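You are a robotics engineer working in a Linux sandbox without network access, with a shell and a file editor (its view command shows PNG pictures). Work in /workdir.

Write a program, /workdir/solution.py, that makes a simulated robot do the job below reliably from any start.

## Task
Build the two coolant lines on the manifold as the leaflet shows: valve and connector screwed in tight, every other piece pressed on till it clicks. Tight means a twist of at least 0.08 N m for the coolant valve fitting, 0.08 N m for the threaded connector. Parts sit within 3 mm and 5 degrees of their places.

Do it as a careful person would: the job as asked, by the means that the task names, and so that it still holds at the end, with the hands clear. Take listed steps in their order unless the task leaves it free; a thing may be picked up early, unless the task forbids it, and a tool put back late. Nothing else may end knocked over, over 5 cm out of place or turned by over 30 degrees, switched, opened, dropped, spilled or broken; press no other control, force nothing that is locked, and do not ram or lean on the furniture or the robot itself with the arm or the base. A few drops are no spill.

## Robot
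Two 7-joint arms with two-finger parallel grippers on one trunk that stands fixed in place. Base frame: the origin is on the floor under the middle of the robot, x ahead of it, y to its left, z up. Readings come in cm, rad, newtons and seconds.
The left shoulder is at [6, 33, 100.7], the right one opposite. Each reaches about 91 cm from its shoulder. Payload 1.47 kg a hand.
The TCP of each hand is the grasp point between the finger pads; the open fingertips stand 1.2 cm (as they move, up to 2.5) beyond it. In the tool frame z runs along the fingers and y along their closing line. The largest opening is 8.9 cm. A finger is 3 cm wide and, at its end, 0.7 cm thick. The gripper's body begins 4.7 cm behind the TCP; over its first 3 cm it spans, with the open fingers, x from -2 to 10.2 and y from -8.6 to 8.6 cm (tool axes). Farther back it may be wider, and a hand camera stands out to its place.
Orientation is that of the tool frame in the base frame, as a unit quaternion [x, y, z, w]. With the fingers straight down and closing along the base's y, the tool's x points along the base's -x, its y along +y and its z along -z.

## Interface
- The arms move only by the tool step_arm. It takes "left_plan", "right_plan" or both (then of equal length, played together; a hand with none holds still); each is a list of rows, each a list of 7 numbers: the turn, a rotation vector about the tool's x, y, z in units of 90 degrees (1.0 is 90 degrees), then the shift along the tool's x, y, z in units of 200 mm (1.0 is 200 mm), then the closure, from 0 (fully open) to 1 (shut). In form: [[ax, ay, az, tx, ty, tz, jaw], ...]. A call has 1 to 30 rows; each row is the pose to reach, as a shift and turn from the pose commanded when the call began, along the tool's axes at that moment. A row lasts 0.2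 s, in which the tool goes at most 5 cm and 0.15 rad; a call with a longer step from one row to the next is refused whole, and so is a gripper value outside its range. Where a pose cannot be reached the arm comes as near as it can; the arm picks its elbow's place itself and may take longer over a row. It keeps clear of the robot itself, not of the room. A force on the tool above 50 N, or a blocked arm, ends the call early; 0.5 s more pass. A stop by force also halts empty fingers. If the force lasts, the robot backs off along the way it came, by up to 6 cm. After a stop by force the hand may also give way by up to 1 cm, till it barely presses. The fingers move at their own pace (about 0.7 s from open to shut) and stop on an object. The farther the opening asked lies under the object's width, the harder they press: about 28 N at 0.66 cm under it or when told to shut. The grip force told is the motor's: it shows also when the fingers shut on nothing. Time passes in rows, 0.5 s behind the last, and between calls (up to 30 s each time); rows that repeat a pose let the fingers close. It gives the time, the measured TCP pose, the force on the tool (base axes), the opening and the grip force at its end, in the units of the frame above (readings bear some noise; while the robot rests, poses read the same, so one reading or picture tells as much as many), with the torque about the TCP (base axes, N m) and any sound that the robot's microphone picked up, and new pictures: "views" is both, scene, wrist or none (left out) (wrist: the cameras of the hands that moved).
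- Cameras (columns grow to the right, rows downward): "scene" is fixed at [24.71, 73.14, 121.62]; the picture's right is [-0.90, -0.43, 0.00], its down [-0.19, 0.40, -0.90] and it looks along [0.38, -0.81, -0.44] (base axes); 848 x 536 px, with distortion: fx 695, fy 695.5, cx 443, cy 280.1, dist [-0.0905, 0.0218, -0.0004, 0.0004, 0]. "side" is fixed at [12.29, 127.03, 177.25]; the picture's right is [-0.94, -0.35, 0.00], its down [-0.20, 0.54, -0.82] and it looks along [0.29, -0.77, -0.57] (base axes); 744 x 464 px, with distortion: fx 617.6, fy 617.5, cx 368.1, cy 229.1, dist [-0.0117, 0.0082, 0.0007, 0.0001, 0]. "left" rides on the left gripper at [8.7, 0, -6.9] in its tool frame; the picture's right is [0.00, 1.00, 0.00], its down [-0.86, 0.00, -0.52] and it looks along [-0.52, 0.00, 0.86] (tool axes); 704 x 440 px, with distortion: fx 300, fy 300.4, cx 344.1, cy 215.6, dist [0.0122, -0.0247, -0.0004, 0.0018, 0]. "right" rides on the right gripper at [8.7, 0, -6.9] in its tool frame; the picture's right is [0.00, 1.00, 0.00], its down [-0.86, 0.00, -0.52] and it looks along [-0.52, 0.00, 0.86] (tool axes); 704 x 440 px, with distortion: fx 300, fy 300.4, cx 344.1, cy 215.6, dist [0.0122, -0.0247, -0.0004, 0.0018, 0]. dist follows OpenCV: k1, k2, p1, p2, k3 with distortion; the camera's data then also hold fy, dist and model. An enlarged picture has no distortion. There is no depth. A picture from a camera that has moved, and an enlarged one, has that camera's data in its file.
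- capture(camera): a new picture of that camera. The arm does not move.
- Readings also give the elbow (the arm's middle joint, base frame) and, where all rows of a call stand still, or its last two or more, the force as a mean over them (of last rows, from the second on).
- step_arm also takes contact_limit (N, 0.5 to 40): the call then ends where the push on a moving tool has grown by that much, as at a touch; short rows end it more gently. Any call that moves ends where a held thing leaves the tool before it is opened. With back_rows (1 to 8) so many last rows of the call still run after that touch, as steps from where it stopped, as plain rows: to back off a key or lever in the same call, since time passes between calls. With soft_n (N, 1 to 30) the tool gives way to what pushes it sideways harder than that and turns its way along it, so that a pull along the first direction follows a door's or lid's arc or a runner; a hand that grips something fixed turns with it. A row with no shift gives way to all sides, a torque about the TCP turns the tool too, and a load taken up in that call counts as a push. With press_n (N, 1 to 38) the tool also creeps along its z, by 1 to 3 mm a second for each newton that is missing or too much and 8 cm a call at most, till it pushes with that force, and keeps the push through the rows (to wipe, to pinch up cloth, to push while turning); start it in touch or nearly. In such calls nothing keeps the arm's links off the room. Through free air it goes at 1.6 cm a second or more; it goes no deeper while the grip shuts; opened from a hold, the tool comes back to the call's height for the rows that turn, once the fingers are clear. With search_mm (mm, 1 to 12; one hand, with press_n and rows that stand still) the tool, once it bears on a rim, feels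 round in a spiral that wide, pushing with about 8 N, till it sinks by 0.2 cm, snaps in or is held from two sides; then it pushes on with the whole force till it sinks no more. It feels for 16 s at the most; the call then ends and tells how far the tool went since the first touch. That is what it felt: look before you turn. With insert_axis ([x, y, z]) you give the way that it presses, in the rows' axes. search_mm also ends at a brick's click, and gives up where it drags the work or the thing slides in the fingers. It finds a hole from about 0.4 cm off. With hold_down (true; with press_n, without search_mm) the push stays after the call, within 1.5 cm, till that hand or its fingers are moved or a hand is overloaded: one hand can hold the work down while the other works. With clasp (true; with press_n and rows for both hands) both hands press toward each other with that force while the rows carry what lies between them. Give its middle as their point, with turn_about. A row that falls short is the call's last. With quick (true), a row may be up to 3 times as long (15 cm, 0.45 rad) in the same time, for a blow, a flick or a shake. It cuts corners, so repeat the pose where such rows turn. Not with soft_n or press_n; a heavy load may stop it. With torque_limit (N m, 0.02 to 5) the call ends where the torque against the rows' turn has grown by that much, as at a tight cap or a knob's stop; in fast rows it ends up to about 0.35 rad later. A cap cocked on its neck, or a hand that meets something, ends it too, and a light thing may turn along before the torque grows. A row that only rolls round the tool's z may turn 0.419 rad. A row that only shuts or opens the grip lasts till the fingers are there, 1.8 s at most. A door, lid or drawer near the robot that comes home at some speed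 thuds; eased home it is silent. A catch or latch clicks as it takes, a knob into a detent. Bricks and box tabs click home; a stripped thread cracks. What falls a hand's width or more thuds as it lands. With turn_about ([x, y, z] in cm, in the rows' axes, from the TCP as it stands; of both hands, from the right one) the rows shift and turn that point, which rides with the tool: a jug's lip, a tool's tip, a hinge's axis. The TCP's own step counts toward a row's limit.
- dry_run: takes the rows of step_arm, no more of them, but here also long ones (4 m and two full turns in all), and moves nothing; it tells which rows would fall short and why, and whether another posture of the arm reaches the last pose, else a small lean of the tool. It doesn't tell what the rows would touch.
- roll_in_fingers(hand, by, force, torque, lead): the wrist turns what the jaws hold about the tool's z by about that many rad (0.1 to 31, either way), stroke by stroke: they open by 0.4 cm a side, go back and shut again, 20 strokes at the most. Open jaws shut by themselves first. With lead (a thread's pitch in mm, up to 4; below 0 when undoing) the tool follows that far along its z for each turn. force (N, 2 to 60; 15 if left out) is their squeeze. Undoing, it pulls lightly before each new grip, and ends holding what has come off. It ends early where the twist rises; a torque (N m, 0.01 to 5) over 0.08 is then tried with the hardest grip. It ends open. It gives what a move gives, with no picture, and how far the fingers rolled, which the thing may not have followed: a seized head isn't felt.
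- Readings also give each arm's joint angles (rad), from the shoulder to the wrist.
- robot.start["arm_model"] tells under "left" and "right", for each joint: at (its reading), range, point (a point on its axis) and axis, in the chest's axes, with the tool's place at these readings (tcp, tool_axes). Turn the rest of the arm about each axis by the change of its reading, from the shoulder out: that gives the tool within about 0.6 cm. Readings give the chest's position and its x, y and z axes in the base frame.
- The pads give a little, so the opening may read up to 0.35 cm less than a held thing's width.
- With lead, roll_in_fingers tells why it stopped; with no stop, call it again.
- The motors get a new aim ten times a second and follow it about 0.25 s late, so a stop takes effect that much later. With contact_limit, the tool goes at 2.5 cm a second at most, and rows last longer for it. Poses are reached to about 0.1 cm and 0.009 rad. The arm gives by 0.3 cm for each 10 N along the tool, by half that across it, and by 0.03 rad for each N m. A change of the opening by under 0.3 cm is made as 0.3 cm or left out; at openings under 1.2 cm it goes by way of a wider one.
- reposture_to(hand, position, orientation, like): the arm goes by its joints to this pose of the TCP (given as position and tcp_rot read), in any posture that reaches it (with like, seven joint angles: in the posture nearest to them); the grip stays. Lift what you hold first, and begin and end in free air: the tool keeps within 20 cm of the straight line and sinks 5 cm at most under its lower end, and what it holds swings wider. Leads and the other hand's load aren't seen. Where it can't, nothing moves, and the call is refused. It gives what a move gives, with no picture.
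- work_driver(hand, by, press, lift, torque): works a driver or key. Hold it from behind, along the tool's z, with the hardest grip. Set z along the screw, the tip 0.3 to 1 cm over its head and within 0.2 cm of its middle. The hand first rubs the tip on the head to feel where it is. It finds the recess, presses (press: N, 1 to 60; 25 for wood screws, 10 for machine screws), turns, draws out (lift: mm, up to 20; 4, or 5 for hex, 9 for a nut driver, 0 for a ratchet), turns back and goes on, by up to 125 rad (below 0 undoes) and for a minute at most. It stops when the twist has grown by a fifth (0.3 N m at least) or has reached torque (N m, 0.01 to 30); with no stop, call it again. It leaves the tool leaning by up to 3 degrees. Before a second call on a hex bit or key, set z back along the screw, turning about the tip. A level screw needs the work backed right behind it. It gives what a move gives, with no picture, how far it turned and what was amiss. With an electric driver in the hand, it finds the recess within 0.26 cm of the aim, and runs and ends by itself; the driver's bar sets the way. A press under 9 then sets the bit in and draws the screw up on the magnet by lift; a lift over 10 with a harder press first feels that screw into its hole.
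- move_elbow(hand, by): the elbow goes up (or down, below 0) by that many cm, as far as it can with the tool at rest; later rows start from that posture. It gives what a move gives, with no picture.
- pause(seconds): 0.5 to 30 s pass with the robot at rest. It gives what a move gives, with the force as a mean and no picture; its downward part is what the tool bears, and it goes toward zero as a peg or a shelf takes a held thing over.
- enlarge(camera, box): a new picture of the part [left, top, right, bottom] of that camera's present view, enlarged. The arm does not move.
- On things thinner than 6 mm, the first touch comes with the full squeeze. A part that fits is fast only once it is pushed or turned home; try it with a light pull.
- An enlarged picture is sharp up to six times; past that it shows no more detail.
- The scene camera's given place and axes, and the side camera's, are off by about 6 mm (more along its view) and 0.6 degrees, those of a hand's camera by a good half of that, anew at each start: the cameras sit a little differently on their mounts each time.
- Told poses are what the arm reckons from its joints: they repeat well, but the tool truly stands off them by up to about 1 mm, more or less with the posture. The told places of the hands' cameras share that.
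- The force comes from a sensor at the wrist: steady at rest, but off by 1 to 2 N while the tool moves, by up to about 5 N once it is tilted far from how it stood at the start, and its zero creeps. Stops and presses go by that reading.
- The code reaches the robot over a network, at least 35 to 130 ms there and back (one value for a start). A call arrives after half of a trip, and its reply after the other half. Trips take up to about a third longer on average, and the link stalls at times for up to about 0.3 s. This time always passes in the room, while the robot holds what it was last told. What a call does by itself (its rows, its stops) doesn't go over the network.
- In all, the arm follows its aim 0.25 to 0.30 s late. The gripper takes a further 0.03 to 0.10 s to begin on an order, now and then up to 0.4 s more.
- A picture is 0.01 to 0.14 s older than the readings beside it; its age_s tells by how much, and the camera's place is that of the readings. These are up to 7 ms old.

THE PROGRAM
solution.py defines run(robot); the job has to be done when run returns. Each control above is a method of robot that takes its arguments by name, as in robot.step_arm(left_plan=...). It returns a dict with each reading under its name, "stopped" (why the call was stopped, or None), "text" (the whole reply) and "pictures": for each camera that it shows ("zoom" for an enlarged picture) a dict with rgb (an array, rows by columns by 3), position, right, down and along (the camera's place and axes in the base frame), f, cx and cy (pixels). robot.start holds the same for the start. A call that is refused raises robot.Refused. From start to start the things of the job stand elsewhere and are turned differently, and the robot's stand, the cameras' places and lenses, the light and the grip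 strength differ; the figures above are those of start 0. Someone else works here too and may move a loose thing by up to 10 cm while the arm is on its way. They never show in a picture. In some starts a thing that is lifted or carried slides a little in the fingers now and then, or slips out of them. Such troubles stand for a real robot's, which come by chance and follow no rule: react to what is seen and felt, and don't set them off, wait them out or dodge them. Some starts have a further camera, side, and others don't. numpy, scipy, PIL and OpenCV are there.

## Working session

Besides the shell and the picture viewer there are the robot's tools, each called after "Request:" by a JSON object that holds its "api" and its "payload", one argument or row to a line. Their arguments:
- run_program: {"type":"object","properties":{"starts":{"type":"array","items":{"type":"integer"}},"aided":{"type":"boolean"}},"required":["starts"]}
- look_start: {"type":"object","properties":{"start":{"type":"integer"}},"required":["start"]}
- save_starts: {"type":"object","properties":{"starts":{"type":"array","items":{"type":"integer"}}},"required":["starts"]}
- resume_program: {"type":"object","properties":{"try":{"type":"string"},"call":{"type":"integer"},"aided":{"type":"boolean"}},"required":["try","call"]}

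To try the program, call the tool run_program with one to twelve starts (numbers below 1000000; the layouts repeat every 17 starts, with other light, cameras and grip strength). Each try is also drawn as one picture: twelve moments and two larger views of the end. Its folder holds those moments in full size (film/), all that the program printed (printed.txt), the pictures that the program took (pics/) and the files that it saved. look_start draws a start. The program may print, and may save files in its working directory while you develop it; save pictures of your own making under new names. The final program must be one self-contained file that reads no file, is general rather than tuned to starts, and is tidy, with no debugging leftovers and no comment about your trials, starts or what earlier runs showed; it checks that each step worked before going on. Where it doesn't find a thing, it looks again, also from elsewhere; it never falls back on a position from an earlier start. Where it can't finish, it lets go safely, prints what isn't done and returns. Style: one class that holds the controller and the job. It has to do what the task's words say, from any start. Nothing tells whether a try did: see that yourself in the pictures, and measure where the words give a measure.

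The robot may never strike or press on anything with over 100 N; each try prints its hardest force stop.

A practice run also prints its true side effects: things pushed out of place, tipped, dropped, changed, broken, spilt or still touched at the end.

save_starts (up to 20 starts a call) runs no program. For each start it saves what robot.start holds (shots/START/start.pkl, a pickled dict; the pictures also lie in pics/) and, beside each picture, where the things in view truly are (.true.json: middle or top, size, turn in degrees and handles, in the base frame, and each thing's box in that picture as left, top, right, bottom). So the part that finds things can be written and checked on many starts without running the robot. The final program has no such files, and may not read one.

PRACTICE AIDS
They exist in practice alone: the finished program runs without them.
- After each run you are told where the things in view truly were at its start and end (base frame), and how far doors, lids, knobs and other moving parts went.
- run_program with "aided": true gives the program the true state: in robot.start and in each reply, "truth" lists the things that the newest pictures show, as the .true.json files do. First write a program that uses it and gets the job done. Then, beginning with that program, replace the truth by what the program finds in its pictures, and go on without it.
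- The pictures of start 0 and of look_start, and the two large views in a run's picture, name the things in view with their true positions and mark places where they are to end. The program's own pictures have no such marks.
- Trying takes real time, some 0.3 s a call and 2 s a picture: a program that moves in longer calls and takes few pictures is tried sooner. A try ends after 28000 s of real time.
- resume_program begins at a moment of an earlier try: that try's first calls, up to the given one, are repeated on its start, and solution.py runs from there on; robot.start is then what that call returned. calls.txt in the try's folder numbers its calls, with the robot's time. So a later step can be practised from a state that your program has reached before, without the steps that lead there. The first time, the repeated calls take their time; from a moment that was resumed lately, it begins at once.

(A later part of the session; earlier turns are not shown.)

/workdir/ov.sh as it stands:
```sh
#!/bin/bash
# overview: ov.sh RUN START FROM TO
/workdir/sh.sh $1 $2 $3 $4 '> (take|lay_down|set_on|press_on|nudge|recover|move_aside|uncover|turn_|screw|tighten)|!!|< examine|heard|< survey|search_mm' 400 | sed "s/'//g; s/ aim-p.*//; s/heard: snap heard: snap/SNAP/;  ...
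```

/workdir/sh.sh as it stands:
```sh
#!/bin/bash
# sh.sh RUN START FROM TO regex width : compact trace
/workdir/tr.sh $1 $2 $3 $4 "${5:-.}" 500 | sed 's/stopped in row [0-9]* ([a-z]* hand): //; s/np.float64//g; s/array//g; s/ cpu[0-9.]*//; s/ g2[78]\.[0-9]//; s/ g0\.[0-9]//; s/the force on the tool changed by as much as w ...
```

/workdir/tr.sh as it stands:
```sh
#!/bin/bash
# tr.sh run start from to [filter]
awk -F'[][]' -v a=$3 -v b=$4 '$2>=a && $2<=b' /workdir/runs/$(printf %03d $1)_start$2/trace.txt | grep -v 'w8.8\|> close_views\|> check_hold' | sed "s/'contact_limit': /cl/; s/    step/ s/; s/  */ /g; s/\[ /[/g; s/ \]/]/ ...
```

Request:
{"api": "run_program", "payload": {
  "starts": [9,10,3,7,18,19,21,22,23,25,29,30],
  "aided": true
}}

```text
start 9: the program ran to its end; ended at 1460 s after 780 calls; force stops 0; side effects: none; picture: runs/059_start9/film.png
truly, at the start (base frame, cm): coolant valve fitting middle [45.8, -30.6, 72.9], turned -44.0 degrees; threaded connector middle [46.2, -52.9, 73.2], turned -80.0 degrees; short hose piece middle [73.7, -32.3, 73.0], turned -173.0 degrees; two-way branch middle [45.1, -43.8, 72.9], turned -111.0 degrees; round nozzle middle [47.0, -25.7, 72.8], turned 135.0 degrees; round nozzle middle [44.1, -63.7, 72.8], turned -73.0 degrees; long hose piece middle [47.7, -57.8, 73.0], turned 103.0 degrees; flat nozzle middle [60.8, -34.3, 72.8], turned -16.0 degrees; hose board middle [35.8, -53.1, 73.0], turned -139.0 degrees; spares box middle [24.2, -63.5, 74.2], turned -41.0 degrees; knurled chuck nut middle [74.2, -8.1, 74.3], turned -135.0 degrees; hose board middle [67.0, -20.7, 73.0], turned -135.0 degrees; spares box middle [33.1, -73.0, 74.2], turned -47.0 degrees; coolant line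 leaflet middle [70.9, -53.1, 86.7], turned -135.0 degrees; spares box middle [18.6, -70.6, 74.2], turned -48.0 degrees; depth stop middle [78.8, -12.8, 74.5], turned -135.0 degrees
truly, at the end (base frame, cm): coolant valve fitting middle [53.3, -33.7, 77.4], turned -135.0 degrees; threaded connector middle [48.5, -39.2, 76.5], turned 31.0 degrees; short hose piece middle [48.5, -39.2, 79.6], turned 131.0 degrees; two-way branch middle [48.5, -39.2, 83.1], turned 45.0 degrees; round nozzle middle [47.1, -40.5, 86.0], turned 117.0 degrees; round nozzle middle [49.9, -37.7, 86.0], turned 122.0 degrees; long hose piece middle [53.6, -34.1, 83.1], turned 84.0 degrees; flat nozzle middle [53.6, -34.1, 87.8], turned 47.0 degrees; hose board middle [35.8, -53.1, 73.0], turned -139.0 degrees; coolant line leaflet middle [70.9, -53.1, 86.7], turned -135.0 degrees; spares box middle [24.2, -63.5, 74.2], turned -41.0 degrees
[780] Both coolant lines are built.
calls 780 clock 1460 cpu 58

start 10: the program ran to its end; ended at 3071 s after 1586 calls; force stops 0; side effects: none; picture: runs/059_start10/film.png
truly, at the start (base frame, cm): coolant valve fitting middle [69.5, -1.0, 73.9], turned 99.0 degrees; threaded connector middle [73.9, -15.6, 73.0], turned -20.0 degrees; short hose piece middle [70.2, -5.8, 73.0], turned -179.0 degrees; two-way branch middle [82.6, 21.5, 73.1], turned -77.0 degrees; round nozzle middle [57.8, 9.5, 72.8], turned -179.0 degrees; round nozzle middle [78.3, -18.9, 72.8], turned -81.0 degrees; long hose piece middle [67.4, -26.8, 73.0], turned -121.0 degrees; flat nozzle middle [79.5, -12.5, 72.8], turned -120.0 degrees; hose board middle [65.0, -16.5, 73.0], turned -87.0 degrees; spares box middle [67.0, -32.8, 74.2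], turned 4.0 degrees; spares box middle [68.0, -41.8, 74.2], turned -3.0 degrees
truly, at the end (base frame, cm): coolant valve fitting middle [66.5, 8.8, 77.4], turned -90.0 degrees; threaded connector middle [67.0, 1.6, 76.5], turned 58.0 degrees; short hose piece middle [67.0, 1.6, 79.6], turned -74.0 degrees; two-way branch middle [67.0, 1.6, 83.1], turned 90.0 degrees; round nozzle middle [67.0, -0.4, 86.0], turned -169.0 degrees; round nozzle middle [67.0, 3.6, 85.9], turned 168.0 degrees; long hose piece middle [67.0, 8.8, 83.1], turned 14.0 degrees; flat nozzle middle [67.0, 8.8, 87.8], turned 91.0 degrees; knurled chuck nut middle [63.2, 41.7, 74.3], turned -90.0 degrees; spares box middle [67.0, -32.8, 74.2], turned 4.0 degrees; depth stop middle [69.8, 41.7, 74.5], turned -90.0 degrees; hose board middle [65.0, -16.5, 73.0], turned -87.0 degrees; chuck parts board middle [69.0, 41.7, 73.2], turned -90.0 degrees; spares box middle [68.0, -41.8, 74.2], turned -3.0 degrees; long steel blank middle [75.6, 41.7, 77.2], turned -90.0 degrees
[578] Setback: the arm did not get through: stopped in row 10 (left hand): the held thing left the tool; the commanded pose is now the measured one.
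[627] Setback: the arm did not get through: stopped in row 6 (right hand): the arm was blocked (forearm on something outside); the commanded pose is now the measured one.
[1094] Setback: the arm did not get through: stopped in row 10 (right hand): the held thing left the tool; the commanded pose is now the measured one.
[1586] Both coolant lines are built.
calls 1586 clock 3071 cpu 402

start 3: the program ran to its end; ended at 2597 s after 1384 calls; force stops 0; side effects: none; picture: runs/059_start3/film.png
truly, at the start (base frame, cm): coolant valve fitting middle [73.9, 11.1, 72.9], turned -41.0 degrees; threaded connector middle [69.7, -14.0, 73.0], turned 147.0 degrees; short hose piece middle [53.5, 13.8, 73.0], turned 158.0 degrees; two-way branch middle [54.1, -20.4, 72.9], turned 113.0 degrees; round nozzle middle [74.5, -10.4, 72.8], turned -81.0 degrees; round nozzle middle [71.8, -22.2, 72.8], turned 173.0 degrees; long hose piece middle [63.1, -35.0, 74.0], turned 167.0 degrees; flat nozzle middle [68.7, -8.8, 72.8], turned 119.0 degrees; knurled chuck nut middle [58.2, 26.7, 74.3], turned -90.0 degrees; hose board middle [64.2, 12.3, 73.0], turned -100.0 degrees; depth stop middle [64.8, 26.7, 74.5], turned -90.0 degrees; chuck parts board middle [64.0, 26.7, 73.2], turned -90.0 degrees; long steel blank middle [70.6, 26.7, 77.2], turned -90.0 degrees; hose board middle [61.3, -33.7, 73.0], turned -102.0 degrees
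truly, at the end (base frame, cm): coolant valve fitting middle [61.5, -6.2, 77.4], turned -91.0 degrees; threaded connector middle [62.0, -13.4, 76.5], turned 147.0 degrees; short hose piece middle [62.0, -13.4, 79.6], turned 77.0 degrees; two-way branch middle [62.0, -13.4, 83.1], turned 90.0 degrees; round nozzle middle [62.0, -15.4, 86.0], turned 9.0 degrees; round nozzle middle [62.0, -11.4, 86.0], turned -19.0 degrees; long hose piece middle [62.0, -6.2, 83.1], turned 133.0 degrees; flat nozzle middle [62.0, -6.2, 87.8], turned 88.0 degrees; knurled chuck nut middle [58.2, 26.7, 74.3], turned -90.0 degrees; spares box middle [62.0, -47.8, 74.2], turned 4.0 degrees; hose board middle [61.3, -33.7, 73.0], turned -102.0 degrees; spares box middle [63.0, -56.8, 74.2], turned -3.0 degrees; depth stop middle [64.8, 26.7, 74.5], turned -90.0 degrees; chuck parts board middle [64.0, 26.7, 73.2], turned -90.0 degrees; long steel blank middle [70.6, 26.7, 77.2], turned -90.0 degrees; collet board middle [64.0, 58.7, 72.9], turned -90.0 degrees
[338] Setback: the hand was held up on its way.
[634] Setback: the fingers did not close on the connector.
[941] Setback: the arm did not get through: stopped in row 9 (right hand): the held thing left the tool; the commanded pose is now the measured one.
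[1070] Setback: the arm did not get through: stopped in row 11 (right hand): the held thing left the tool; the commanded pose is now the measured one.
[1384] Both coolant lines are built.
calls 1384 clock 2597 cpu 173

start 7: the program ran to its end; ended at 1763 s after 874 calls; force stops 0; side effects: none; picture: runs/059_start7/film.png
truly, at the start (base frame, cm): coolant valve fitting middle [60.4, -43.7, 72.9], turned 101.0 degrees; threaded connector middle [64.4, -31.4, 73.0], turned 99.0 degrees; short hose piece middle [72.8, -13.3, 73.0], turned 37.0 degrees; two-way branch middle [60.0, -29.2, 72.9], turned -100.0 degrees; round nozzle middle [73.0, -30.8, 72.8], turned 15.0 degrees; round nozzle middle [46.6, -54.7, 73.8], turned 39.0 degrees; long hose piece middle [50.3, -50.1, 73.5], turned 120.0 degrees; flat nozzle middle [52.3, -20.7, 72.8], turned -139.0 degrees; hose board middle [44.8, -57.1, 73.0], turned -131.0 degrees; coolant line leaflet middle [70.5, -54.5, 86.7], turned -135.0 degrees; hose board middle [67.0, -20.7, 73.0], turned -135.0 degrees; spares box middle [24.2, -63.5, 74.2], turned -41.0 degrees; knurled chuck nut middle [74.2, -8.1, 74.3], turned -135.0 degrees; spares box middle [33.1, -73.0, 74.2], turned -47.0 degrees; depth stop middle [78.8, -12.8, 74.5], turned -135.0 degrees
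truly, at the end (base frame, cm): coolant valve fitting middle [53.3, -33.7, 77.4], turned -135.0 degrees; threaded connector middle [48.5, -39.2, 76.5], turned 31.0 degrees; short hose piece middle [48.5, -39.2, 79.6], turned -78.0 degrees; two-way branch middle [48.5, -39.2, 83.1], turned 45.0 degrees; round nozzle middle [47.1, -40.5, 86.0], turned 99.0 degrees; round nozzle middle [49.9, -37.7, 86.0], turned 55.0 degrees; long hose piece middle [53.6, -34.1, 83.1], turned 61.0 degrees; flat nozzle middle [53.6, -34.0, 87.8], turned 46.0 degrees; hose board middle [44.8, -57.1, 73.0], turned -131.0 degrees; coolant line leaflet middle [70.5, -54.5, 86.7], turned -135.0 degrees; spares box middle [24.2, -63.5, 74.2], turned -41.0 degrees
[874] Both coolant lines are built.
calls 874 clock 1763 cpu 127

start 18: the program ran to its end; ended at 1966 s after 1020 calls; force stops 0; side effects: none; picture: runs/059_start18/film.png
truly, at the start (base frame, cm): coolant valve fitting middle [56.3, 18.9, 72.9], turned -36.0 degrees; threaded connector middle [57.2, -4.4, 73.0], turned 69.0 degrees; short hose piece middle [73.4, 11.2, 73.0], turned 24.0 degrees; two-way branch middle [80.6, 18.2, 72.9], turned 7.0 degrees; round nozzle middle [61.5, 3.9, 72.8], turned 82.0 degrees; round nozzle middle [57.5, -20.4, 72.8], turned 177.0 degrees; long hose piece middle [66.8, -5.8, 73.0], turned -60.0 degrees; flat nozzle middle [61.0, 10.2, 72.8], turned 169.0 degrees; knurled chuck nut middle [63.2, 41.7, 74.3], turned -90.0 degrees; hose board middle [66.6, 27.1, 73.0], turned -96.0 degrees; depth stop middle [69.8, 41.7, 74.5], turned -90.0 degrees; chuck parts board middle [69.0, 41.7, 73.2], turned -90.0 degrees; long steel blank middle [75.6, 41.7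, 77.2], turned -90.0 degrees; hose board middle [68.5, -18.3, 73.0], turned -105.0 degrees; spares box middle [67.0, -32.8, 74.2], turned 4.0 degrees
truly, at the end (base frame, cm): coolant valve fitting middle [66.5, 8.8, 77.4], turned -90.0 degrees; threaded connector middle [67.0, 1.6, 76.5], turned 76.0 degrees; short hose piece middle [67.0, 1.6, 79.6], turned -46.0 degrees; two-way branch middle [67.0, 1.6, 83.1], turned 91.0 degrees; round nozzle middle [67.0, -0.4, 86.0], turned 164.0 degrees; round nozzle middle [66.9, 3.6, 85.9], turned 55.0 degrees; long hose piece middle [67.0, 8.8, 83.1], turned -103.0 degrees; flat nozzle middle [67.0, 8.8, 87.8], turned 90.0 degrees; knurled chuck nut middle [63.2, 41.7, 74.3], turned -90.0 degrees; spares box middle [67.0, -32.8, 74.2], turned 4.0 degrees; depth stop middle [69.8, 41.7, 74.5], turned -90.0 degrees; chuck parts board middle [69.0, 41.7, 73.2], turned -90.0 degrees; spares box middle [68.0, -41.8, 74.2], turned -3.0 degrees; hose board middle [66.6, 27.1, 73.0], turned -96.0 degrees; hose board middle [68.5, -18.3, 73.0], turned -105.0 degrees; long steel blank middle [75.6, 41.7, 77.2], turned -90.0 degrees
[852] Setback: the flat nozzle is not seen in the fingers.
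[1020] Both coolant lines are built.
calls 1020 clock 1966 cpu 144

start 19: the program ran to its end; ended at 2019 s after 1063 calls; force stops 0; side effects: none; picture: runs/059_start19/film.png
truly, at the start (base frame, cm): coolant valve fitting middle [74.0, 21.5, 72.9], turned -178.0 degrees; threaded connector middle [56.1, -3.8, 73.0], turned -156.0 degrees; short hose piece middle [62.5, -9.6, 73.0], turned -134.0 degrees; two-way branch middle [67.1, 5.6, 73.2], turned -179.0 degrees; round nozzle middle [50.4, -7.4, 72.8], turned -168.0 degrees; round nozzle middle [60.7, -21.9, 73.8], turned 33.0 degrees; long hose piece middle [74.2, -14.6, 73.0], turned -159.0 degrees; flat nozzle middle [71.9, -7.4, 72.8], turned 49.0 degrees; hose board middle [60.0, -20.5, 73.0], turned -93.0 degrees; spares box middle [62.0, -37.8, 74.2], turned 4.0 degrees; hose board middle [62.0, 22.7, 73.0], turned -90.0 degrees; spares box middle [63.0, -46.8, 74.2], turned -3.0 degrees
truly, at the end (base frame, cm): coolant valve fitting middle [61.5, 3.8, 77.4], turned -90.0 degrees; threaded connector middle [62.0, -3.4, 76.5], turned 104.0 degrees; short hose piece middle [62.0, -3.4, 79.6], turned 152.0 degrees; two-way branch middle [62.0, -3.4, 83.1], turned 90.0 degrees; round nozzle middle [62.0, -5.4, 86.0], turned -177.0 degrees; round nozzle middle [62.0, -1.4, 86.0], turned -179.0 degrees; long hose piece middle [62.0, 3.8, 83.1], turned 138.0 degrees; flat nozzle middle [62.0, 3.8, 87.8], turned 90.0 degrees; knurled chuck nut middle [58.2, 36.7, 74.3], turned -90.0 degrees; spares box middle [62.0, -37.8, 74.2], turned 4.0 degrees; depth stop middle [64.8, 36.7, 74.5], turned -90.0 degrees; hose board middle [60.0, -20.5, 73.0], turned -93.0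 degrees; chuck parts board middle [64.0, 36.7, 73.2], turned -90.0 degrees; spares box middle [63.0, -46.8, 74.2], turned -3.0 degrees; long steel blank middle [70.6, 36.7, 77.2], turned -90.0 degrees; hose board middle [62.0, 22.7, 73.0], turned -90.0 degrees
[256] Setback: the arm did not get through: stopped in row 8 (left hand): the held thing left the tool; the commanded pose is now the measured one.
[510] Setback: the fingers did not close on the connector.
[1063] Both coolant lines are built.
calls 1063 clock 2018 cpu 103

start 21: the program ran to its end; ended at 2197 s after 1191 calls; force stops 0; side effects: none; picture: runs/059_start21/film.png
truly, at the start (base frame, cm): coolant valve fitting middle [46.7, -33.5, 73.2], turned -39.0 degrees; threaded connector middle [33.3, -60.8, 74.0], turned 44.0 degrees; short hose piece middle [50.4, -24.8, 73.0], turned 81.0 degrees; two-way branch middle [62.1, -39.1, 72.9], turned -52.0 degrees; round nozzle middle [58.3, -31.5, 72.8], turned -134.0 degrees; round nozzle middle [41.2, -42.8, 72.8], turned -51.0 degrees; long hose piece middle [35.8, -51.5, 74.0], turned 50.0 degrees; flat nozzle middle [46.8, -51.5, 72.8], turned -150.0 degrees; coolant line leaflet middle [61.2, -58.6, 86.7], turned -136.0 degrees; hose board middle [38.4, -57.6, 73.0], turned -139.0 degrees; spares box middle [24.2, -63.5, 74.2], turned -41.0 degrees; knurled chuck nut middle [74.2, -8.1, 74.3], turned -135.0 degrees; spares box middle [33.1, -73.0, 74.2], turned -47.0 degrees; hose board middle [65.3, -27.3, 73.0], turned -136.0 degrees; spares box middle [18.6, -70.6, 74.2], turned -48.0 degrees; depth stop middle [78.8, -12.8, 74.5], turned -135.0 degrees
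truly, at the end (base frame, cm): coolant valve fitting middle [53.3, -33.7, 77.4], turned -134.0 degrees; threaded connector middle [48.5, -39.2, 76.5], turned -98.0 degrees; short hose piece middle [48.5, -39.2, 79.6], turned 117.0 degrees; two-way branch middle [48.5, -39.2, 83.1], turned 47.0 degrees; round nozzle middle [49.9, -37.7, 86.0], turned 41.0 degrees; round nozzle middle [47.2, -40.6, 86.0], turned 125.0 degrees; long hose piece middle [53.6, -34.1, 83.1], turned 96.0 degrees; flat nozzle middle [53.6, -34.1, 87.8], turned 45.0 degrees; coolant line leaflet middle [61.2, -58.6, 86.7], turned -136.0 degrees; hose board middle [38.4, -57.6, 73.0], turned -139.0 degrees; spares box middle [24.2, -63.5, 74.2], turned -41.0 degrees; hose board middle [65.3, -27.3, 73.0], turned -136.0 degrees
[237] Setback: the valve is not where it was.
[431] Setback: the connector has been moved.
[495] Setback: the arm did not get through: stopped in row 4 (right hand): the held thing left the tool; the commanded pose is now the measured one.
[608] Setback: the arm did not get through: stopped in row 6 (right hand): the held thing left the tool; the commanded pose is now the measured one.
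[978] Setback: the arm did not get through: stopped in row 10 (right hand): the held thing left the tool; the commanded pose is now the measured one.
[1191] Both coolant lines are built.
calls 1191 clock 2197 cpu 160

start 22: the program ran to its end; ended at 2183 s after 1172 calls; force stops 0; side effects: none; picture: runs/059_start22/film.png
truly, at the start (base frame, cm): coolant valve fitting middle [67.5, 4.1, 73.1], turned 25.0 degrees; threaded connector middle [71.7, -35.9, 73.0], turned 123.0 degrees; short hose piece middle [57.0, 9.9, 73.0], turned -97.0 degrees; two-way branch middle [79.1, 11.8, 72.9], turned 73.0 degrees; round nozzle middle [56.8, 4.6, 72.8], turned 99.0 degrees; round nozzle middle [68.6, -17.5, 72.8], turned 159.0 degrees; long hose piece middle [66.6, -15.5, 73.0], turned -38.0 degrees; flat nozzle middle [75.2, -14.8, 72.8], turned 111.0 degrees; knurled chuck nut middle [63.2, 31.7, 74.3], turned -90.0 degrees; hose board middle [67.0, 17.7, 73.0], turned -90.0 degrees; hose board middle [67.0, -27.3, 73.0], turned -90.0 degrees; depth stop middle [69.8, 31.7, 74.5], turned -90.0 degrees; chuck parts board middle [69.0, 31.7, 73.2], turned -90.0 degrees; long steel blank middle [75.6, 31.7, 77.2], turned -90.0 degrees; spares box middle [67.0, -42.8, 74.2], turned 4.0 degrees
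truly, at the end (base frame, cm): coolant valve fitting middle [66.5, -1.2, 77.4], turned -91.0 degrees; threaded connector middle [67.0, -8.4, 76.5], turned 151.0 degrees; short hose piece middle [67.0, -8.4, 79.6], turned 176.0 degrees; two-way branch middle [67.0, -8.4, 83.1], turned 90.0 degrees; round nozzle middle [67.0, -10.4, 86.0], turned -134.0 degrees; round nozzle middle [67.0, -6.4, 86.0], turned -46.0 degrees; long hose piece middle [67.0, -1.2, 83.1], turned 53.0 degrees; flat nozzle middle [67.0, -1.2, 87.8], turned -89.0 degrees; knurled chuck nut middle [63.2, 31.7, 74.3], turned -90.0 degrees; spares box middle [67.0, -42.8, 74.2], turned 4.0 degrees; hose board middle [67.0, -27.3, 73.0], turned -90.0 degrees; depth stop middle [69.8, 31.7, 74.5], turned -90.0 degrees; spares box middle [68.0, -51.8, 74.2], turned -3.0 degrees; chuck parts board middle [69.0, 31.7, 73.2], turned -90.0 degrees
[362] Setback: the arm did not get through: stopped in row 3 (right hand): the held thing left the tool; the commanded pose is now the measured one.
[1172] Both coolant lines are built.
calls 1172 clock 2183 cpu 146

start 23: the program ran to its end; ended at 1957 s after 991 calls; force stops 0; side effects: none; picture: runs/059_start23/film.png
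truly, at the start (base frame, cm): coolant valve fitting middle [53.2, -23.7, 72.9], turned -142.0 degrees; threaded connector middle [42.0, -65.1, 73.0], turned -131.0 degrees; short hose piece middle [55.4, -42.8, 73.0], turned 41.0 degrees; two-way branch middle [57.5, -37.6, 73.1], turned 132.0 degrees; round nozzle middle [62.1, -26.5, 72.8], turned 33.0 degrees; round nozzle middle [37.2, -45.2, 73.8], turned 67.0 degrees; long hose piece middle [24.5, -51.0, 73.0], turned 32.0 degrees; flat nozzle middle [43.2, -36.9, 72.9], turned 127.0 degrees; hose board middle [39.5, -49.2, 73.0], turned -138.0 degrees; spares box middle [24.2, -63.5, 74.2], turned -41.0 degrees; coolant line leaflet middle [67.9, -51.1, 86.7], turned -138.0 degrees; spares box middle [33.1, -73.0, 74.2], turned -47.0 degrees; spares box middle [18.6, -70.6, 74.2], turned -48.0 degrees; knurled chuck nut middle [74.2, -8.1, 74.3], turned -135.0 degrees; spares box middle [27.3, -79.5, 74.2], turned -42.0 degrees; hose board middle [69.0, -20.6, 73.0], turned -136.0 degrees
truly, at the end (base frame, cm): coolant valve fitting middle [53.3, -33.7, 77.4], turned -135.0 degrees; threaded connector middle [48.5, -39.2, 76.5], turned 30.0 degrees; short hose piece middle [48.5, -39.2, 79.6], turned 116.0 degrees; two-way branch middle [48.5, -39.2, 83.1], turned 45.0 degrees; round nozzle middle [49.9, -37.7, 86.0], turned -55.0 degrees; round nozzle middle [47.1, -40.5, 86.0], turned 111.0 degrees; long hose piece middle [53.6, -34.1, 83.1], turned 81.0 degrees; flat nozzle middle [53.6, -34.1, 87.8], turned 45.0 degrees; hose board middle [39.5, -49.2, 73.0], turned -138.0 degrees; coolant line leaflet middle [67.9, -51.1, 86.7], turned -138.0 degrees; spares box middle [24.2, -63.5, 74.2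], turned -41.0 degrees
[185] Setback: no place to lay the flat nozzle down.
[486] Setback: the arm does not take the posture.
[991] Both coolant lines are built.
calls 991 clock 1957 cpu 247

start 25: the program ran to its end; ended at 1964 s after 1014 calls; force stops 0; side effects: none; picture: runs/059_start25/film.png
truly, at the start (base frame, cm): coolant valve fitting middle [64.3, 4.4, 72.9], turned 70.0 degrees; threaded connector middle [74.4, -13.5, 73.0], turned 2.0 degrees; short hose piece middle [53.1, 18.1, 74.0], turned -60.0 degrees; two-way branch middle [74.0, 19.4, 72.9], turned 176.0 degrees; round nozzle middle [60.4, 21.6, 73.8], turned -81.0 degrees; round nozzle middle [80.1, -20.9, 72.8], turned -29.0 degrees; long hose piece middle [70.0, -11.9, 73.0], turned 13.0 degrees; flat nozzle middle [72.5, -6.4, 72.8], turned -81.0 degrees; hose board middle [71.5, -25.0, 73.0], turned -83.0 degrees; spares box middle [62.0, -42.8, 74.2], turned 4.0 degrees; coolant line leaflet middle [87.7, -4.8, 86.7], turned -90.0 degrees; knurled chuck nut middle [58.2, 31.7, 74.3], turned -90.0 degrees; hose board middle [60.1, 19.1, 73.0], turned -91.0 degrees; spares box middle [75.0, -43.3, 74.2], turned -2.0 degrees; depth stop middle [64.8, 31.7, 74.5], turned -90.0 degrees; spares box middle [63.0, -51.8, 74.2], turned -3.0 degrees
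truly, at the end (base frame, cm): coolant valve fitting middle [61.5, -1.2, 77.4], turned -91.0 degrees; threaded connector middle [62.0, -8.4, 76.5], turned 136.0 degrees; short hose piece middle [62.0, -8.4, 79.6], turned 180.0 degrees; two-way branch middle [62.0, -8.4, 83.1], turned 90.0 degrees; round nozzle middle [62.0, -6.4, 86.0], turned -178.0 degrees; round nozzle middle [62.0, -10.4, 86.0], turned -58.0 degrees; long hose piece middle [62.0, -1.2, 83.1], turned -173.0 degrees; flat nozzle middle [62.0, -1.2, 87.8], turned 90.0 degrees; knurled chuck nut middle [58.2, 31.7, 74.3], turned -90.0 degrees; spares box middle [62.0, -42.8, 74.2], turned 4.0 degrees; depth stop middle [64.8, 31.7, 74.5], turned -90.0 degrees; spares box middle [63.0, -51.8, 74.2], turned -3.0 degrees; chuck parts board middle [64.0, 31.7, 73.2], turned -90.0 degrees; long steel blank middle [70.6, 31.7, 77.2], turned -90.0 degrees; hose board middle [60.1, 19.1, 73.0], turned -91.0 degrees
[1014] Both coolant lines are built.
calls 1014 clock 1964 cpu 111

start 29: the program ran to its end; ended at 1657 s after 886 calls; force stops 0; side effects: none; picture: runs/059_start29/film.png
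truly, at the start (base frame, cm): coolant valve fitting middle [68.2, -10.2, 72.9], turned -158.0 degrees; threaded connector middle [63.5, -19.4, 73.0], turned -73.0 degrees; short hose piece middle [53.4, 19.9, 73.4], turned 150.0 degrees; two-way branch middle [53.4, -13.2, 72.9], turned -1.0 degrees; round nozzle middle [62.9, 4.0, 72.8], turned -132.0 degrees; round nozzle middle [64.4, -24.0, 72.8], turned -31.0 degrees; long hose piece middle [72.6, -30.3, 73.0], turned 147.0 degrees; flat nozzle middle [77.1, -37.2, 72.8], turned -146.0 degrees; door middle [-5.0, -67.2, 99.9], turned to 0.0 degrees (shut 0.0, open 100.0); knurled chuck nut middle [58.2, 26.7, 74.3], turned -90.0 degrees; hose board middle [62.5, 13.1, 73.0], turned -87.0 degrees; depth stop middle [64.8, 26.7, 74.5], turned -90.0 degrees; chuck parts board middle [64.0, 26.7, 73.2], turned -90.0 degrees; long steel blank middle [70.6, 26.7, 77.2], turned -90.0 degrees
truly, at the end (base frame, cm): coolant valve fitting middle [61.5, -6.2, 77.4], turned -90.0 degrees; threaded connector middle [62.0, -13.4, 76.5], turned 75.0 degrees; short hose piece middle [62.0, -13.4, 79.6], turned 161.0 degrees; two-way branch middle [62.0, -13.4, 83.1], turned 90.0 degrees; round nozzle middle [62.0, -11.4, 86.0], turned 163.0 degrees; round nozzle middle [62.0, -15.4, 86.0], turned -168.0 degrees; long hose piece middle [62.0, -6.2, 83.1], turned 23.0 degrees; flat nozzle middle [62.0, -6.2, 87.8], turned 90.0 degrees; knurled chuck nut middle [58.2, 26.7, 74.3], turned -90.0 degrees; spares box middle [62.0, -47.8, 74.2], turned 4.0 degrees; hose board middle [61.3, -32.0, 73.0], turned -86.0 degrees; spares box middle [63.0, -56.8, 74.2], turned -3.0 degrees; depth stop middle [64.8, 26.7, 74.5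], turned -90.0 degrees; chuck parts board middle [64.0, 26.7, 73.2], turned -90.0 degrees; long steel blank middle [70.6, 26.7, 77.2], turned -90.0 degrees; collet board middle [64.0, 58.7, 72.9], turned -90.0 degrees
truly, parts that move: door turns from 0 (shut) to 100 (open) degrees: 0 at the start, 0 to 0 on the way, 0 at the end
[886] Both coolant lines are built.
calls 886 clock 1657 cpu 79

start 30: the program ran to its end; ended at 1830 s after 946 calls; force stops 0; side effects: none; picture: runs/059_start30/film.png
truly, at the start (base frame, cm): coolant valve fitting middle [74.1, 16.3, 73.3], turned -68.0 degrees; threaded connector middle [73.9, -24.9, 73.0], turned 0.0 degrees; short hose piece middle [65.1, 10.6, 73.4], turned -155.0 degrees; two-way branch middle [61.7, 19.0, 73.9], turned 108.0 degrees; round nozzle middle [59.8, 4.2, 72.8], turned 155.0 degrees; round nozzle middle [63.5, -17.0, 72.8], turned -121.0 degrees; long hose piece middle [53.4, -37.3, 73.0], turned 87.0 degrees; flat nozzle middle [71.0, -18.8, 72.8], turned 137.0 degrees; hose board middle [63.0, -28.5, 73.0], turned -95.0 degrees; knurled chuck nut middle [58.2, 31.7, 74.3], turned -90.0 degrees; depth stop middle [64.8, 31.7, 74.5], turned -90.0 degrees; hose board middle [65.2, 19.0, 73.0], turned -93.0 degrees; chuck parts board middle [64.0, 31.7, 73.2], turned -90.0 degrees; long steel blank middle [70.6, 31.7, 77.2], turned -90.0 degrees; spares box middle [62.0, -42.8, 74.2], turned 4.0 degrees; coolant line leaflet middle [86.5, -14.9, 86.7], turned -86.0 degrees
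truly, at the end (base frame, cm): coolant valve fitting middle [61.5, -1.2, 77.4], turned -90.0 degrees; threaded connector middle [62.0, -8.4, 76.5], turned -105.0 degrees; short hose piece middle [62.0, -8.4, 79.6], turned -115.0 degrees; two-way branch middle [62.0, -8.4, 83.1], turned 93.0 degrees; round nozzle middle [62.1, -10.4, 86.0], turned -75.0 degrees; round nozzle middle [61.9, -6.4, 86.0], turned 120.0 degrees; long hose piece middle [62.0, -1.2, 83.1], turned -157.0 degrees; flat nozzle middle [62.0, -1.2, 87.8], turned 90.0 degrees; knurled chuck nut middle [58.2, 31.7, 74.3], turned -90.0 degrees; spares box middle [62.0, -42.8, 74.2], turned 4.0 degrees; depth stop middle [64.8, 31.7, 74.5], turned -90.0 degrees; hose board middle [63.0, -28.5, 73.0], turned -95.0 degrees; spares box middle [63.0, -51.8, 74.2], turned -3.0 degrees; chuck parts board middle [64.0, 31.7, 73.2], turned -90.0 degrees; long steel blank middle [70.6, 31.7, 77.2], turned -90.0 degrees
[946] Both coolant lines are built.
calls 946 clock 1830 cpu 77
```

```bash
cd /workdir; ./ov.sh 59 10 100 700 110; ./sh.sh 59 10 615 632 . 210
```

```text
[139] < survey [(fla, 0.91), (bra, 0.82), (val, 0.83), (rou, 0.92), (rou, 0.9), (con, 0.86), (lon, 0.82), (sho
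[139] > move_aside branch
[139] > uncover branch
[139] > nudge branch
[206] < survey [(bra, 0.82), (fla, 0.89), (val, 0.78), (rou, 0.92), (rou, 0.91), (con, 0.85), (lon, 0.8), (sho
[206] > move_aside branch
[206] > uncover branch
[206] > nudge branch
[271] < survey [(bra, 0.85), (fla, 0.91), (val, 0.83), (rou, 0.92), (rou, 0.91), (con, 0.85), (lon, 0.81), (sh
[271] > move_aside branch
[271] > uncover branch
[271] > nudge branch
[337] < survey [(bra, 0.86), (fla, 0.92), (val, 0.84), (rou, 0.91), (rou, 0.89), (con, 0.85), (lon, 0.81), (sh
[337] > move_aside branch
[337] > uncover branch
[337] > nudge branch
[400] < survey [(bra, 0.88), (fla, 0.89), (val, 0.85), (rou, 0.92), (rou, 0.88), (con, 0.85), (lon, 0.8), (sho
[400] > move_aside branch
[400] > uncover branch
[400] > nudge branch
[463] < survey [(bra, 0.86), (fla, 0.9), (val, 0.83), (rou, 0.92), (rou, 0.89), (con, 0.86), (lon, 0.8), (sho,
[463] > move_aside branch
[463] > uncover branch
[463] > nudge branch
[471] > move_aside branch
[471] > take branch
[493] > lay_down 
[546] < survey [(bra, 0.91), (fla, 0.91), (val, 0.84), (rou, 0.91), (rou, 0.91), (con, 0.86), (lon, 0.82), (sh
[546] > move_aside valve
[546] > take valve
[546] > take valve
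[575] > lay_down 
[578] !! Setback: the arm did not get through: the held thing left the tool; the commanded pose is now the mea
[578] > recover 
[625] < survey [(bra, 0.89), (fla, 0.91), (rou, 0.91), (con, 0.89), (val, 0.76), (rou, 0.86), (lon, 0.82), (sh
[625] > move_aside round nozzle
[625] > take round nozzle
[627] !! Setback: the arm did not get through: the arm was blocked (forearm on something outside); the command
[627] > recover 
[691] < survey [(bra, 0.89), (fla, 0.93), (rou, 0.92), (val, 0.79), (con, 0.86), (rou, 0.84), (sho, 0.83), (lo
[691] > move_aside valve
[691] > take valve
[617] go r n6 p[-10.16 -29.05 17.46] q[-0.13 0.06 0.32 2.32 -0.2 0.42 0.35] dq0.01
[622] go r n20 p[-9.72 -24.27 8.83] q[0.38 0.96 0.45 1.82 1.46 -1.34 -0.49] dq0.04
[623] elbow 0.8 moved0.12 q[0.52 0.92 0.28 1.82 1.55 -1.23 -0.48] dq0.22
[625] < survey [('bra', 0.89), ('fla', 0.91), ('rou', 0.91), ('con', 0.89), ('val', 0.76), ('rou', 0.86), ('lon', 0.82), ('sho', 0.85)]
[625] > move_aside round nozzle
[625] > take round nozzle
[625] moving_pinch left merit2.83 val2.62 w2.00 d0.87 z[0.12 0.12 -0.98] axis[-0.99 0. 0.11] foot[-0.01 0. 1.57]
[627] !! Setback: the arm did not get through: the arm was blocked (forearm on something outside); the commanded pose is now the measured one.
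[627] > recover 
[628] > survey 
[631] go r n14 p[-8.28 -25.54 6.62] q[0.42 1. 0.35 1.78 1.46 -1.26 -0.48] dq0.02
[632] elbow 0.4 moved0.03 q[0.5 0.98 0.25 1.78 1.51 -1.2 -0.47] dq0.41
```

```bash
cd /workdir && cat u3.py; python u3.py 59 10 625 | cut -c1-200; cat src/e_map.py; python an.py 59 10 | tr ' ' '\n' | grep -E ':c(58|59|60|61|62)[0-9]:' | tr '\n' ' '
```

```text
from st import *
np.set_printoptions(precision=2,suppress=True,linewidth=200)
run,s,n=map(int,sys.argv[1:4]); c=load(run,s,n)
H=with_parts(c.ground,c.loose+c.built()); im=cv2.resize(hshow(H),None,fx=2.4,fy=2.4,interpolation=cv2.INTER_NEAREST); cv2.imwrite('v/h.png',im)
for p in c.loose: print(p.shape.name,middle_of(p),p.frame[:3,2],p.frame[:3,0],c.ease(p,c.others(p)),len(pinches(p,c.terrain_with(c.others(p)+c.built()),False)))
branch [-6.14 15.13  1.  ] [ 0.98 -0.2  -0.09] [ 0.2   0.98 -0.01] 2.439793647185193 70
flat nozzle [ 12.45 -17.66   0.87] [-0.84  0.49 -0.25] [-0.5  -0.86 -0.01] 2.099807105997847 12
round nozzle [-9.17  4.3   0.82] [-0.68 -0.68 -0.28] [ 0.7  -0.71  0.02] 2.69 296
connector [  6.85 -20.76   1.09] [-0.34 -0.94  0.01] [ 0.94 -0.34  0.01] -inf 0
valve [5.5  6.9  1.11] [-0.9   0.44  0.01] [0.04 0.07 1.  ] 1.7439231012048833 45
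round nozzle [ 11.28 -24.06   0.94] [-0.57 -0.78 -0.26] [ 0.79 -0.61  0.12] 2.6658770483143632 211
long hose [  0.4  -32.03   1.13] [ 0.86 -0.51  0.  ] [ 0.51  0.86 -0.03] 2.6858770483143632 47
short hose [  3.22 -11.03   1.08] [-1.   -0.03 -0.01] [ 0.03 -1.   -0.09] 3.163923101204883 410
# ---------------------------------------------------------------- the height map of the bench

CELL = 0.2
CORNER = np.array([-30.0, -56.0])
FLOOR = np.stack(np.meshgrid(np.arange(-30, 40, CELL), np.arange(-56, 56, CELL), [0.0], indexing="ij"), -1)[:, :, 0]
BACK, BESIDE = FLOOR[..., 0], abs(FLOOR[..., 1])
FINGER_MARGINS = (0.0, 0.2, 0.4, 0.7)
LEAFLET_SLOPE = 2.7
BOARD_TOP, BOARD_LIGHT = 1.0, (32, 118)
TALLEST, VOID = 10.5, -50.0
MANIFOLD_BOXES = (((-BASE_HALF[0], -BASE_HALF[1], 0), (*BASE_HALF, BASE_TOP)),
                  ((-BLOCK_HALF[0], -BLOCK_HALF[1], 0), (*BLOCK_HALF, BLOCK_TOP)),
                  ((0, -0.9, 0), (INLET_REACH, 0.9, BLOCK_TOP)))


def disc(radius):
    ticks = np.arange(-int(radius + 0.01), int(radius + 0.01) + 1)
    return (np.hypot(*np.meshgrid(ticks, ticks)) <= radius + 0.3).astype(np.uint8)


def spread(heights, radius):
    return cv2.dilate(heights.astype(np.float32), disc(radius / CELL))


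def cells_of(points):
    cells = np.clip(((points[..., :2] - CORNER) / CELL + 0.5).astype(int), 0, np.array(BACK.shape) - 1)
    return cells[..., 0], cells[..., 1]


def headroom(heights, points):
    """The least height of each set of points over a map."""
    return (points[..., 2] - heights[cells_of(points)]).min(-1)


def flattened(view, image, level):
    """An image as it falls on a level plane, in the cells of the map."""
    cells = np.array([[0, CELL, CORNER[0]], [CELL, 0, CORNER[1]], [0, 0, level], [0, 0, 1]])
    lens = np.array([[view.focal, 0, view.centre[0]], [0, view.focal, view.centre[1]], [0, 0, 1]])
    return cv2.warpPerspective(image.astype(np.float32), lens @ view.to_camera[:3] @ cells, BACK.shape[::-1],
                               flags=cv2.INTER_LINEAR | cv2.WARP_INVERSE_MAP)


def share_of(views, masks, level):
    """For each cell, the share of the views that see it in which it falls on their mask."""
    return (sum(flattened(view, mask & view.open, level) for view, mask in zip(views, masks))
            / (sum(flattened(view, view.open, level) for view in views) + 0.05))


def patches_of(mask):
    count, labels = cv2.connectedComponents(mask.astype(np.uint8))
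    return [labels == label for label in range(1, count)]


def opened(mask, radius):
    return cv2.morphologyEx(mask.astype(np.uint8), cv2.MORPH_OPEN, disc(radius / CELL)) > 0


def bench_ends(views, bench):
    """How far the bench is seen to reach to the right and to the left."""
    along = np.arange(-90.0, 90.0)
    strip = carry(bench, np.stack(np.meshgrid(np.arange(-9.0, 20.0), along, [0.0]), -1)[:, :, 0])
    seen = np.max([sample(view, is_bench(view.soft) & view.open, strip) for view in views], 0)
    along = along[(seen > 0.9).sum(1) >= 3]
    return np.array([along.min(), along.max()])


def unmapped_bench():
    """What is assumed of a bench not yet looked at: low things all over it, and a leaflet at the back."""
    return np.where(BACK < -16, VOID, np.maximum(np.where(BESIDE < 26, 6, TALLEST), (BACK - 14) * LEAFLET_SLOPE))


def find_boards(views, area):
    """The cells that flat dark boards cover."""
    dark = share_of(views, [is_grey(view.soft, *BOARD_LIGHT) for view in views], BOARD_TOP) > 0.65
    boards = np.zeros(BACK.shape, np.uint8)
    for patch in patches_of(opened(dark & area, 0.6)):
        box = cv2.minAreaRect(np.argwhere(patch)[:, ::-1].astype(np.float32))
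        if patch.sum() * CELL ** 2 > 60 and patch.sum() > 0.6 * np.prod(box[1]):
            corners = cv2.boxPoints((box[0], np.add(box[1], 1), box[2]))
            cv2.fillConvexPoly(boards, np.round(corners * 16).astype(np.int32), 1, shift=4)
    return boards > 0


def covered(view, parts):
    """The pixels that parts cover in a view."""
    image = np.zeros(view.open.shape, np.uint8)
    for part in parts:
        points = carry(part.frame, part.shape.points)
        if carry(view.to_camera, points)[:, 2].min() > 3:
            image |= silhouette(part.shape, project(view, points), image.shape)
            if part.shape is VALVE:
                handle = project(view, carry(part.frame, HANDLE))
                cv2.fillConvexPoly(image, cv2.convexHull(handle.astype(np.int32)), 1)
    return image


def carve(views, base, boards, parts):
    """For each cell, the level above which the views see past it to the bench, a board or the manifold."""
    floors = []
    for view in views:
        pixels = np.stack(np.indices(view.open.shape)[::-1], -1)
        on_board = spread(boards, 0.4)[cells_of(on_level(view, pixels, BOARD_TOP))] > 0
        light = np.minimum(view.soft.mean(-1), 255)
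        even = abs(light / (cv2.medianBlur(light.astype(np.uint8), 31) + 1.0) - 1) < 0.15
        floor = (even & (is_bench(view.soft) | on_board & is_grey(view.soft, *BOARD_LIGHT))).astype(np.uint8)
        floor = cv2.morphologyEx(cv2.morphologyEx(floor, cv2.MORPH_OPEN, disc(2)), cv2.MORPH_CLOSE, disc(2))
        for low, high in MANIFOLD_BOXES:
            corners = box_points(np.subtract(low, 0.25), np.add(high, 0.25), 20)
            if carry(view.to_camera, corners)[:, 2].min() > 3:
                cv2.fillConvexPoly(floor, cv2.convexHull(project(view, corners).astype(np.int32)), 1)
        floors.append(floor & view.open)
    plastic = [cv2.dilate(covered(view, parts), disc(6)) for view in views]
    heights, below = base.copy(), 0.0
    for level in [*np.arange(0.25, 3.1, 0.25), *np.arange(3.5, TALLEST + 0.1, 0.7)]:
        past = np.max([flattened(view, floor, below) for view, floor in zip(views, floors)], 0) > 0.5
        borne = below <= heights + 0.8 * (heights > 0)
        heights[borne & ~past & (share_of(views, plastic, below) < 0.45) & (level > base)] = level
        below = level
    things = np.where(heights > base + 0.3, heights, 0).astype(np.float32)
    return np.maximum(base, cv2.morphologyEx(things, cv2.MORPH_OPEN, disc(1)))


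def cut_to_labels(views, heights, area):
    """Lowers the boxes in a map to the level at which the views agree on their white labels."""
    white = [is_grey(cv2.dilate(view.soft, disc(2)), 115, 500) for view in views]
    levels = np.arange(2.5, 8, 0.5)
    shares = np.array([share_of(views, white, level) for level in levels])
    for patch in patches_of(opened(area & (heights > 3), 2.5)):
        best = np.argmax((shares[:, patch] ** 4).sum(1) / (shares[:, patch].sum(1) + 1))
        box = spread(opened(patch & (shares[best] > 0.8), 1.0), 5.0) > 0
        heights = np.where(box, np.minimum(heights, levels[best] + 0.4), heights)
    return heights


def free_depth(views):
    """Where the bench's front edge lies and, all along the bench, where the things at its back begin."""
    bare = opened(np.max([flattened(view, is_bench(view.soft) & view.open, 0) for view in views], 0) > 0.5, 0.6)
    front = BACK[np.argmax((bare & (BESIDE < 30)).sum(1) * CELL > 20), 0]
    reach = np.where(bare & (BACK < 20), BACK, 12).max(0, keepdims=True).astype(np.float32)
    return front, cv2.erode(cv2.morphologyEx(reach, cv2.MORPH_CLOSE, np.ones((1, 45))), np.ones((1, 15)))


def map_ground(views, front, back, parts):
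    """The heights of the bare bench, boards and manifold, and of all that stands there besides the parts."""
    area = (BACK > front) & (BACK < back)
    boards = find_boards(views, area)
    base = boards * BOARD_TOP
    for low, high in MANIFOLD_BOXES:
        base[((FLOOR[..., :2] > np.subtract(low[:2], 0.05)) & (FLOOR[..., :2] < np.add(high[:2], 0.05))).all(-1)] = high[2]
    heights = cut_to_labels(views, carve(views, base, boards, parts), area)
    heights[boards & (BESIDE > 30) & (heights > BOARD_TOP + 1)] = TALLEST  # Tools of bright steel mirror the bench.
    heights = np.where(BACK > back - 0.3, np.maximum(base, 0.4 + (BACK - back) * LEAFLET_SLOPE), heights)
    heights = np.where(BACK < front + 0.7, np.where(BACK < front - 0.5, VOID, base), heights)
    return heights.astype(np.float32)


def with_parts(ground, parts):
    heights = ground.astype(np.float32)
    for part in parts:
        points = carry(part.frame, part.shape.skin)
        np.maximum.at(heights, cells_of(points), points[:, 2])
    return heights


def make_terrain(heights):
    """A height map, widened by the margins that fingers, hand and arm keep."""
    coarse = cv2.dilate(spread(heights, 0.5)[2::5, 2::5], disc(ARM_RADIUS / CELL / 5))
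    return Record(fingers=[spread(heights, margin) for margin in FINGER_MARGINS], hand=spread(heights, 1.2),
                  passing=spread(heights, 2.2), arm=coarse.repeat(5, 0).repeat(5, 1))


177:c585:survey 178:c586:survey 179:c590:survey 180:c591:survey 181:c594:survey 182:c595:survey 183:c598:survey 184:c599:survey 185:c603:survey 186:c604:survey 187:c610:survey 188:c611:survey 189:c614:survey 190:c615:survey 191:c618:survey 192:c619:survey 193:c624:survey 194:c625:survey 
```

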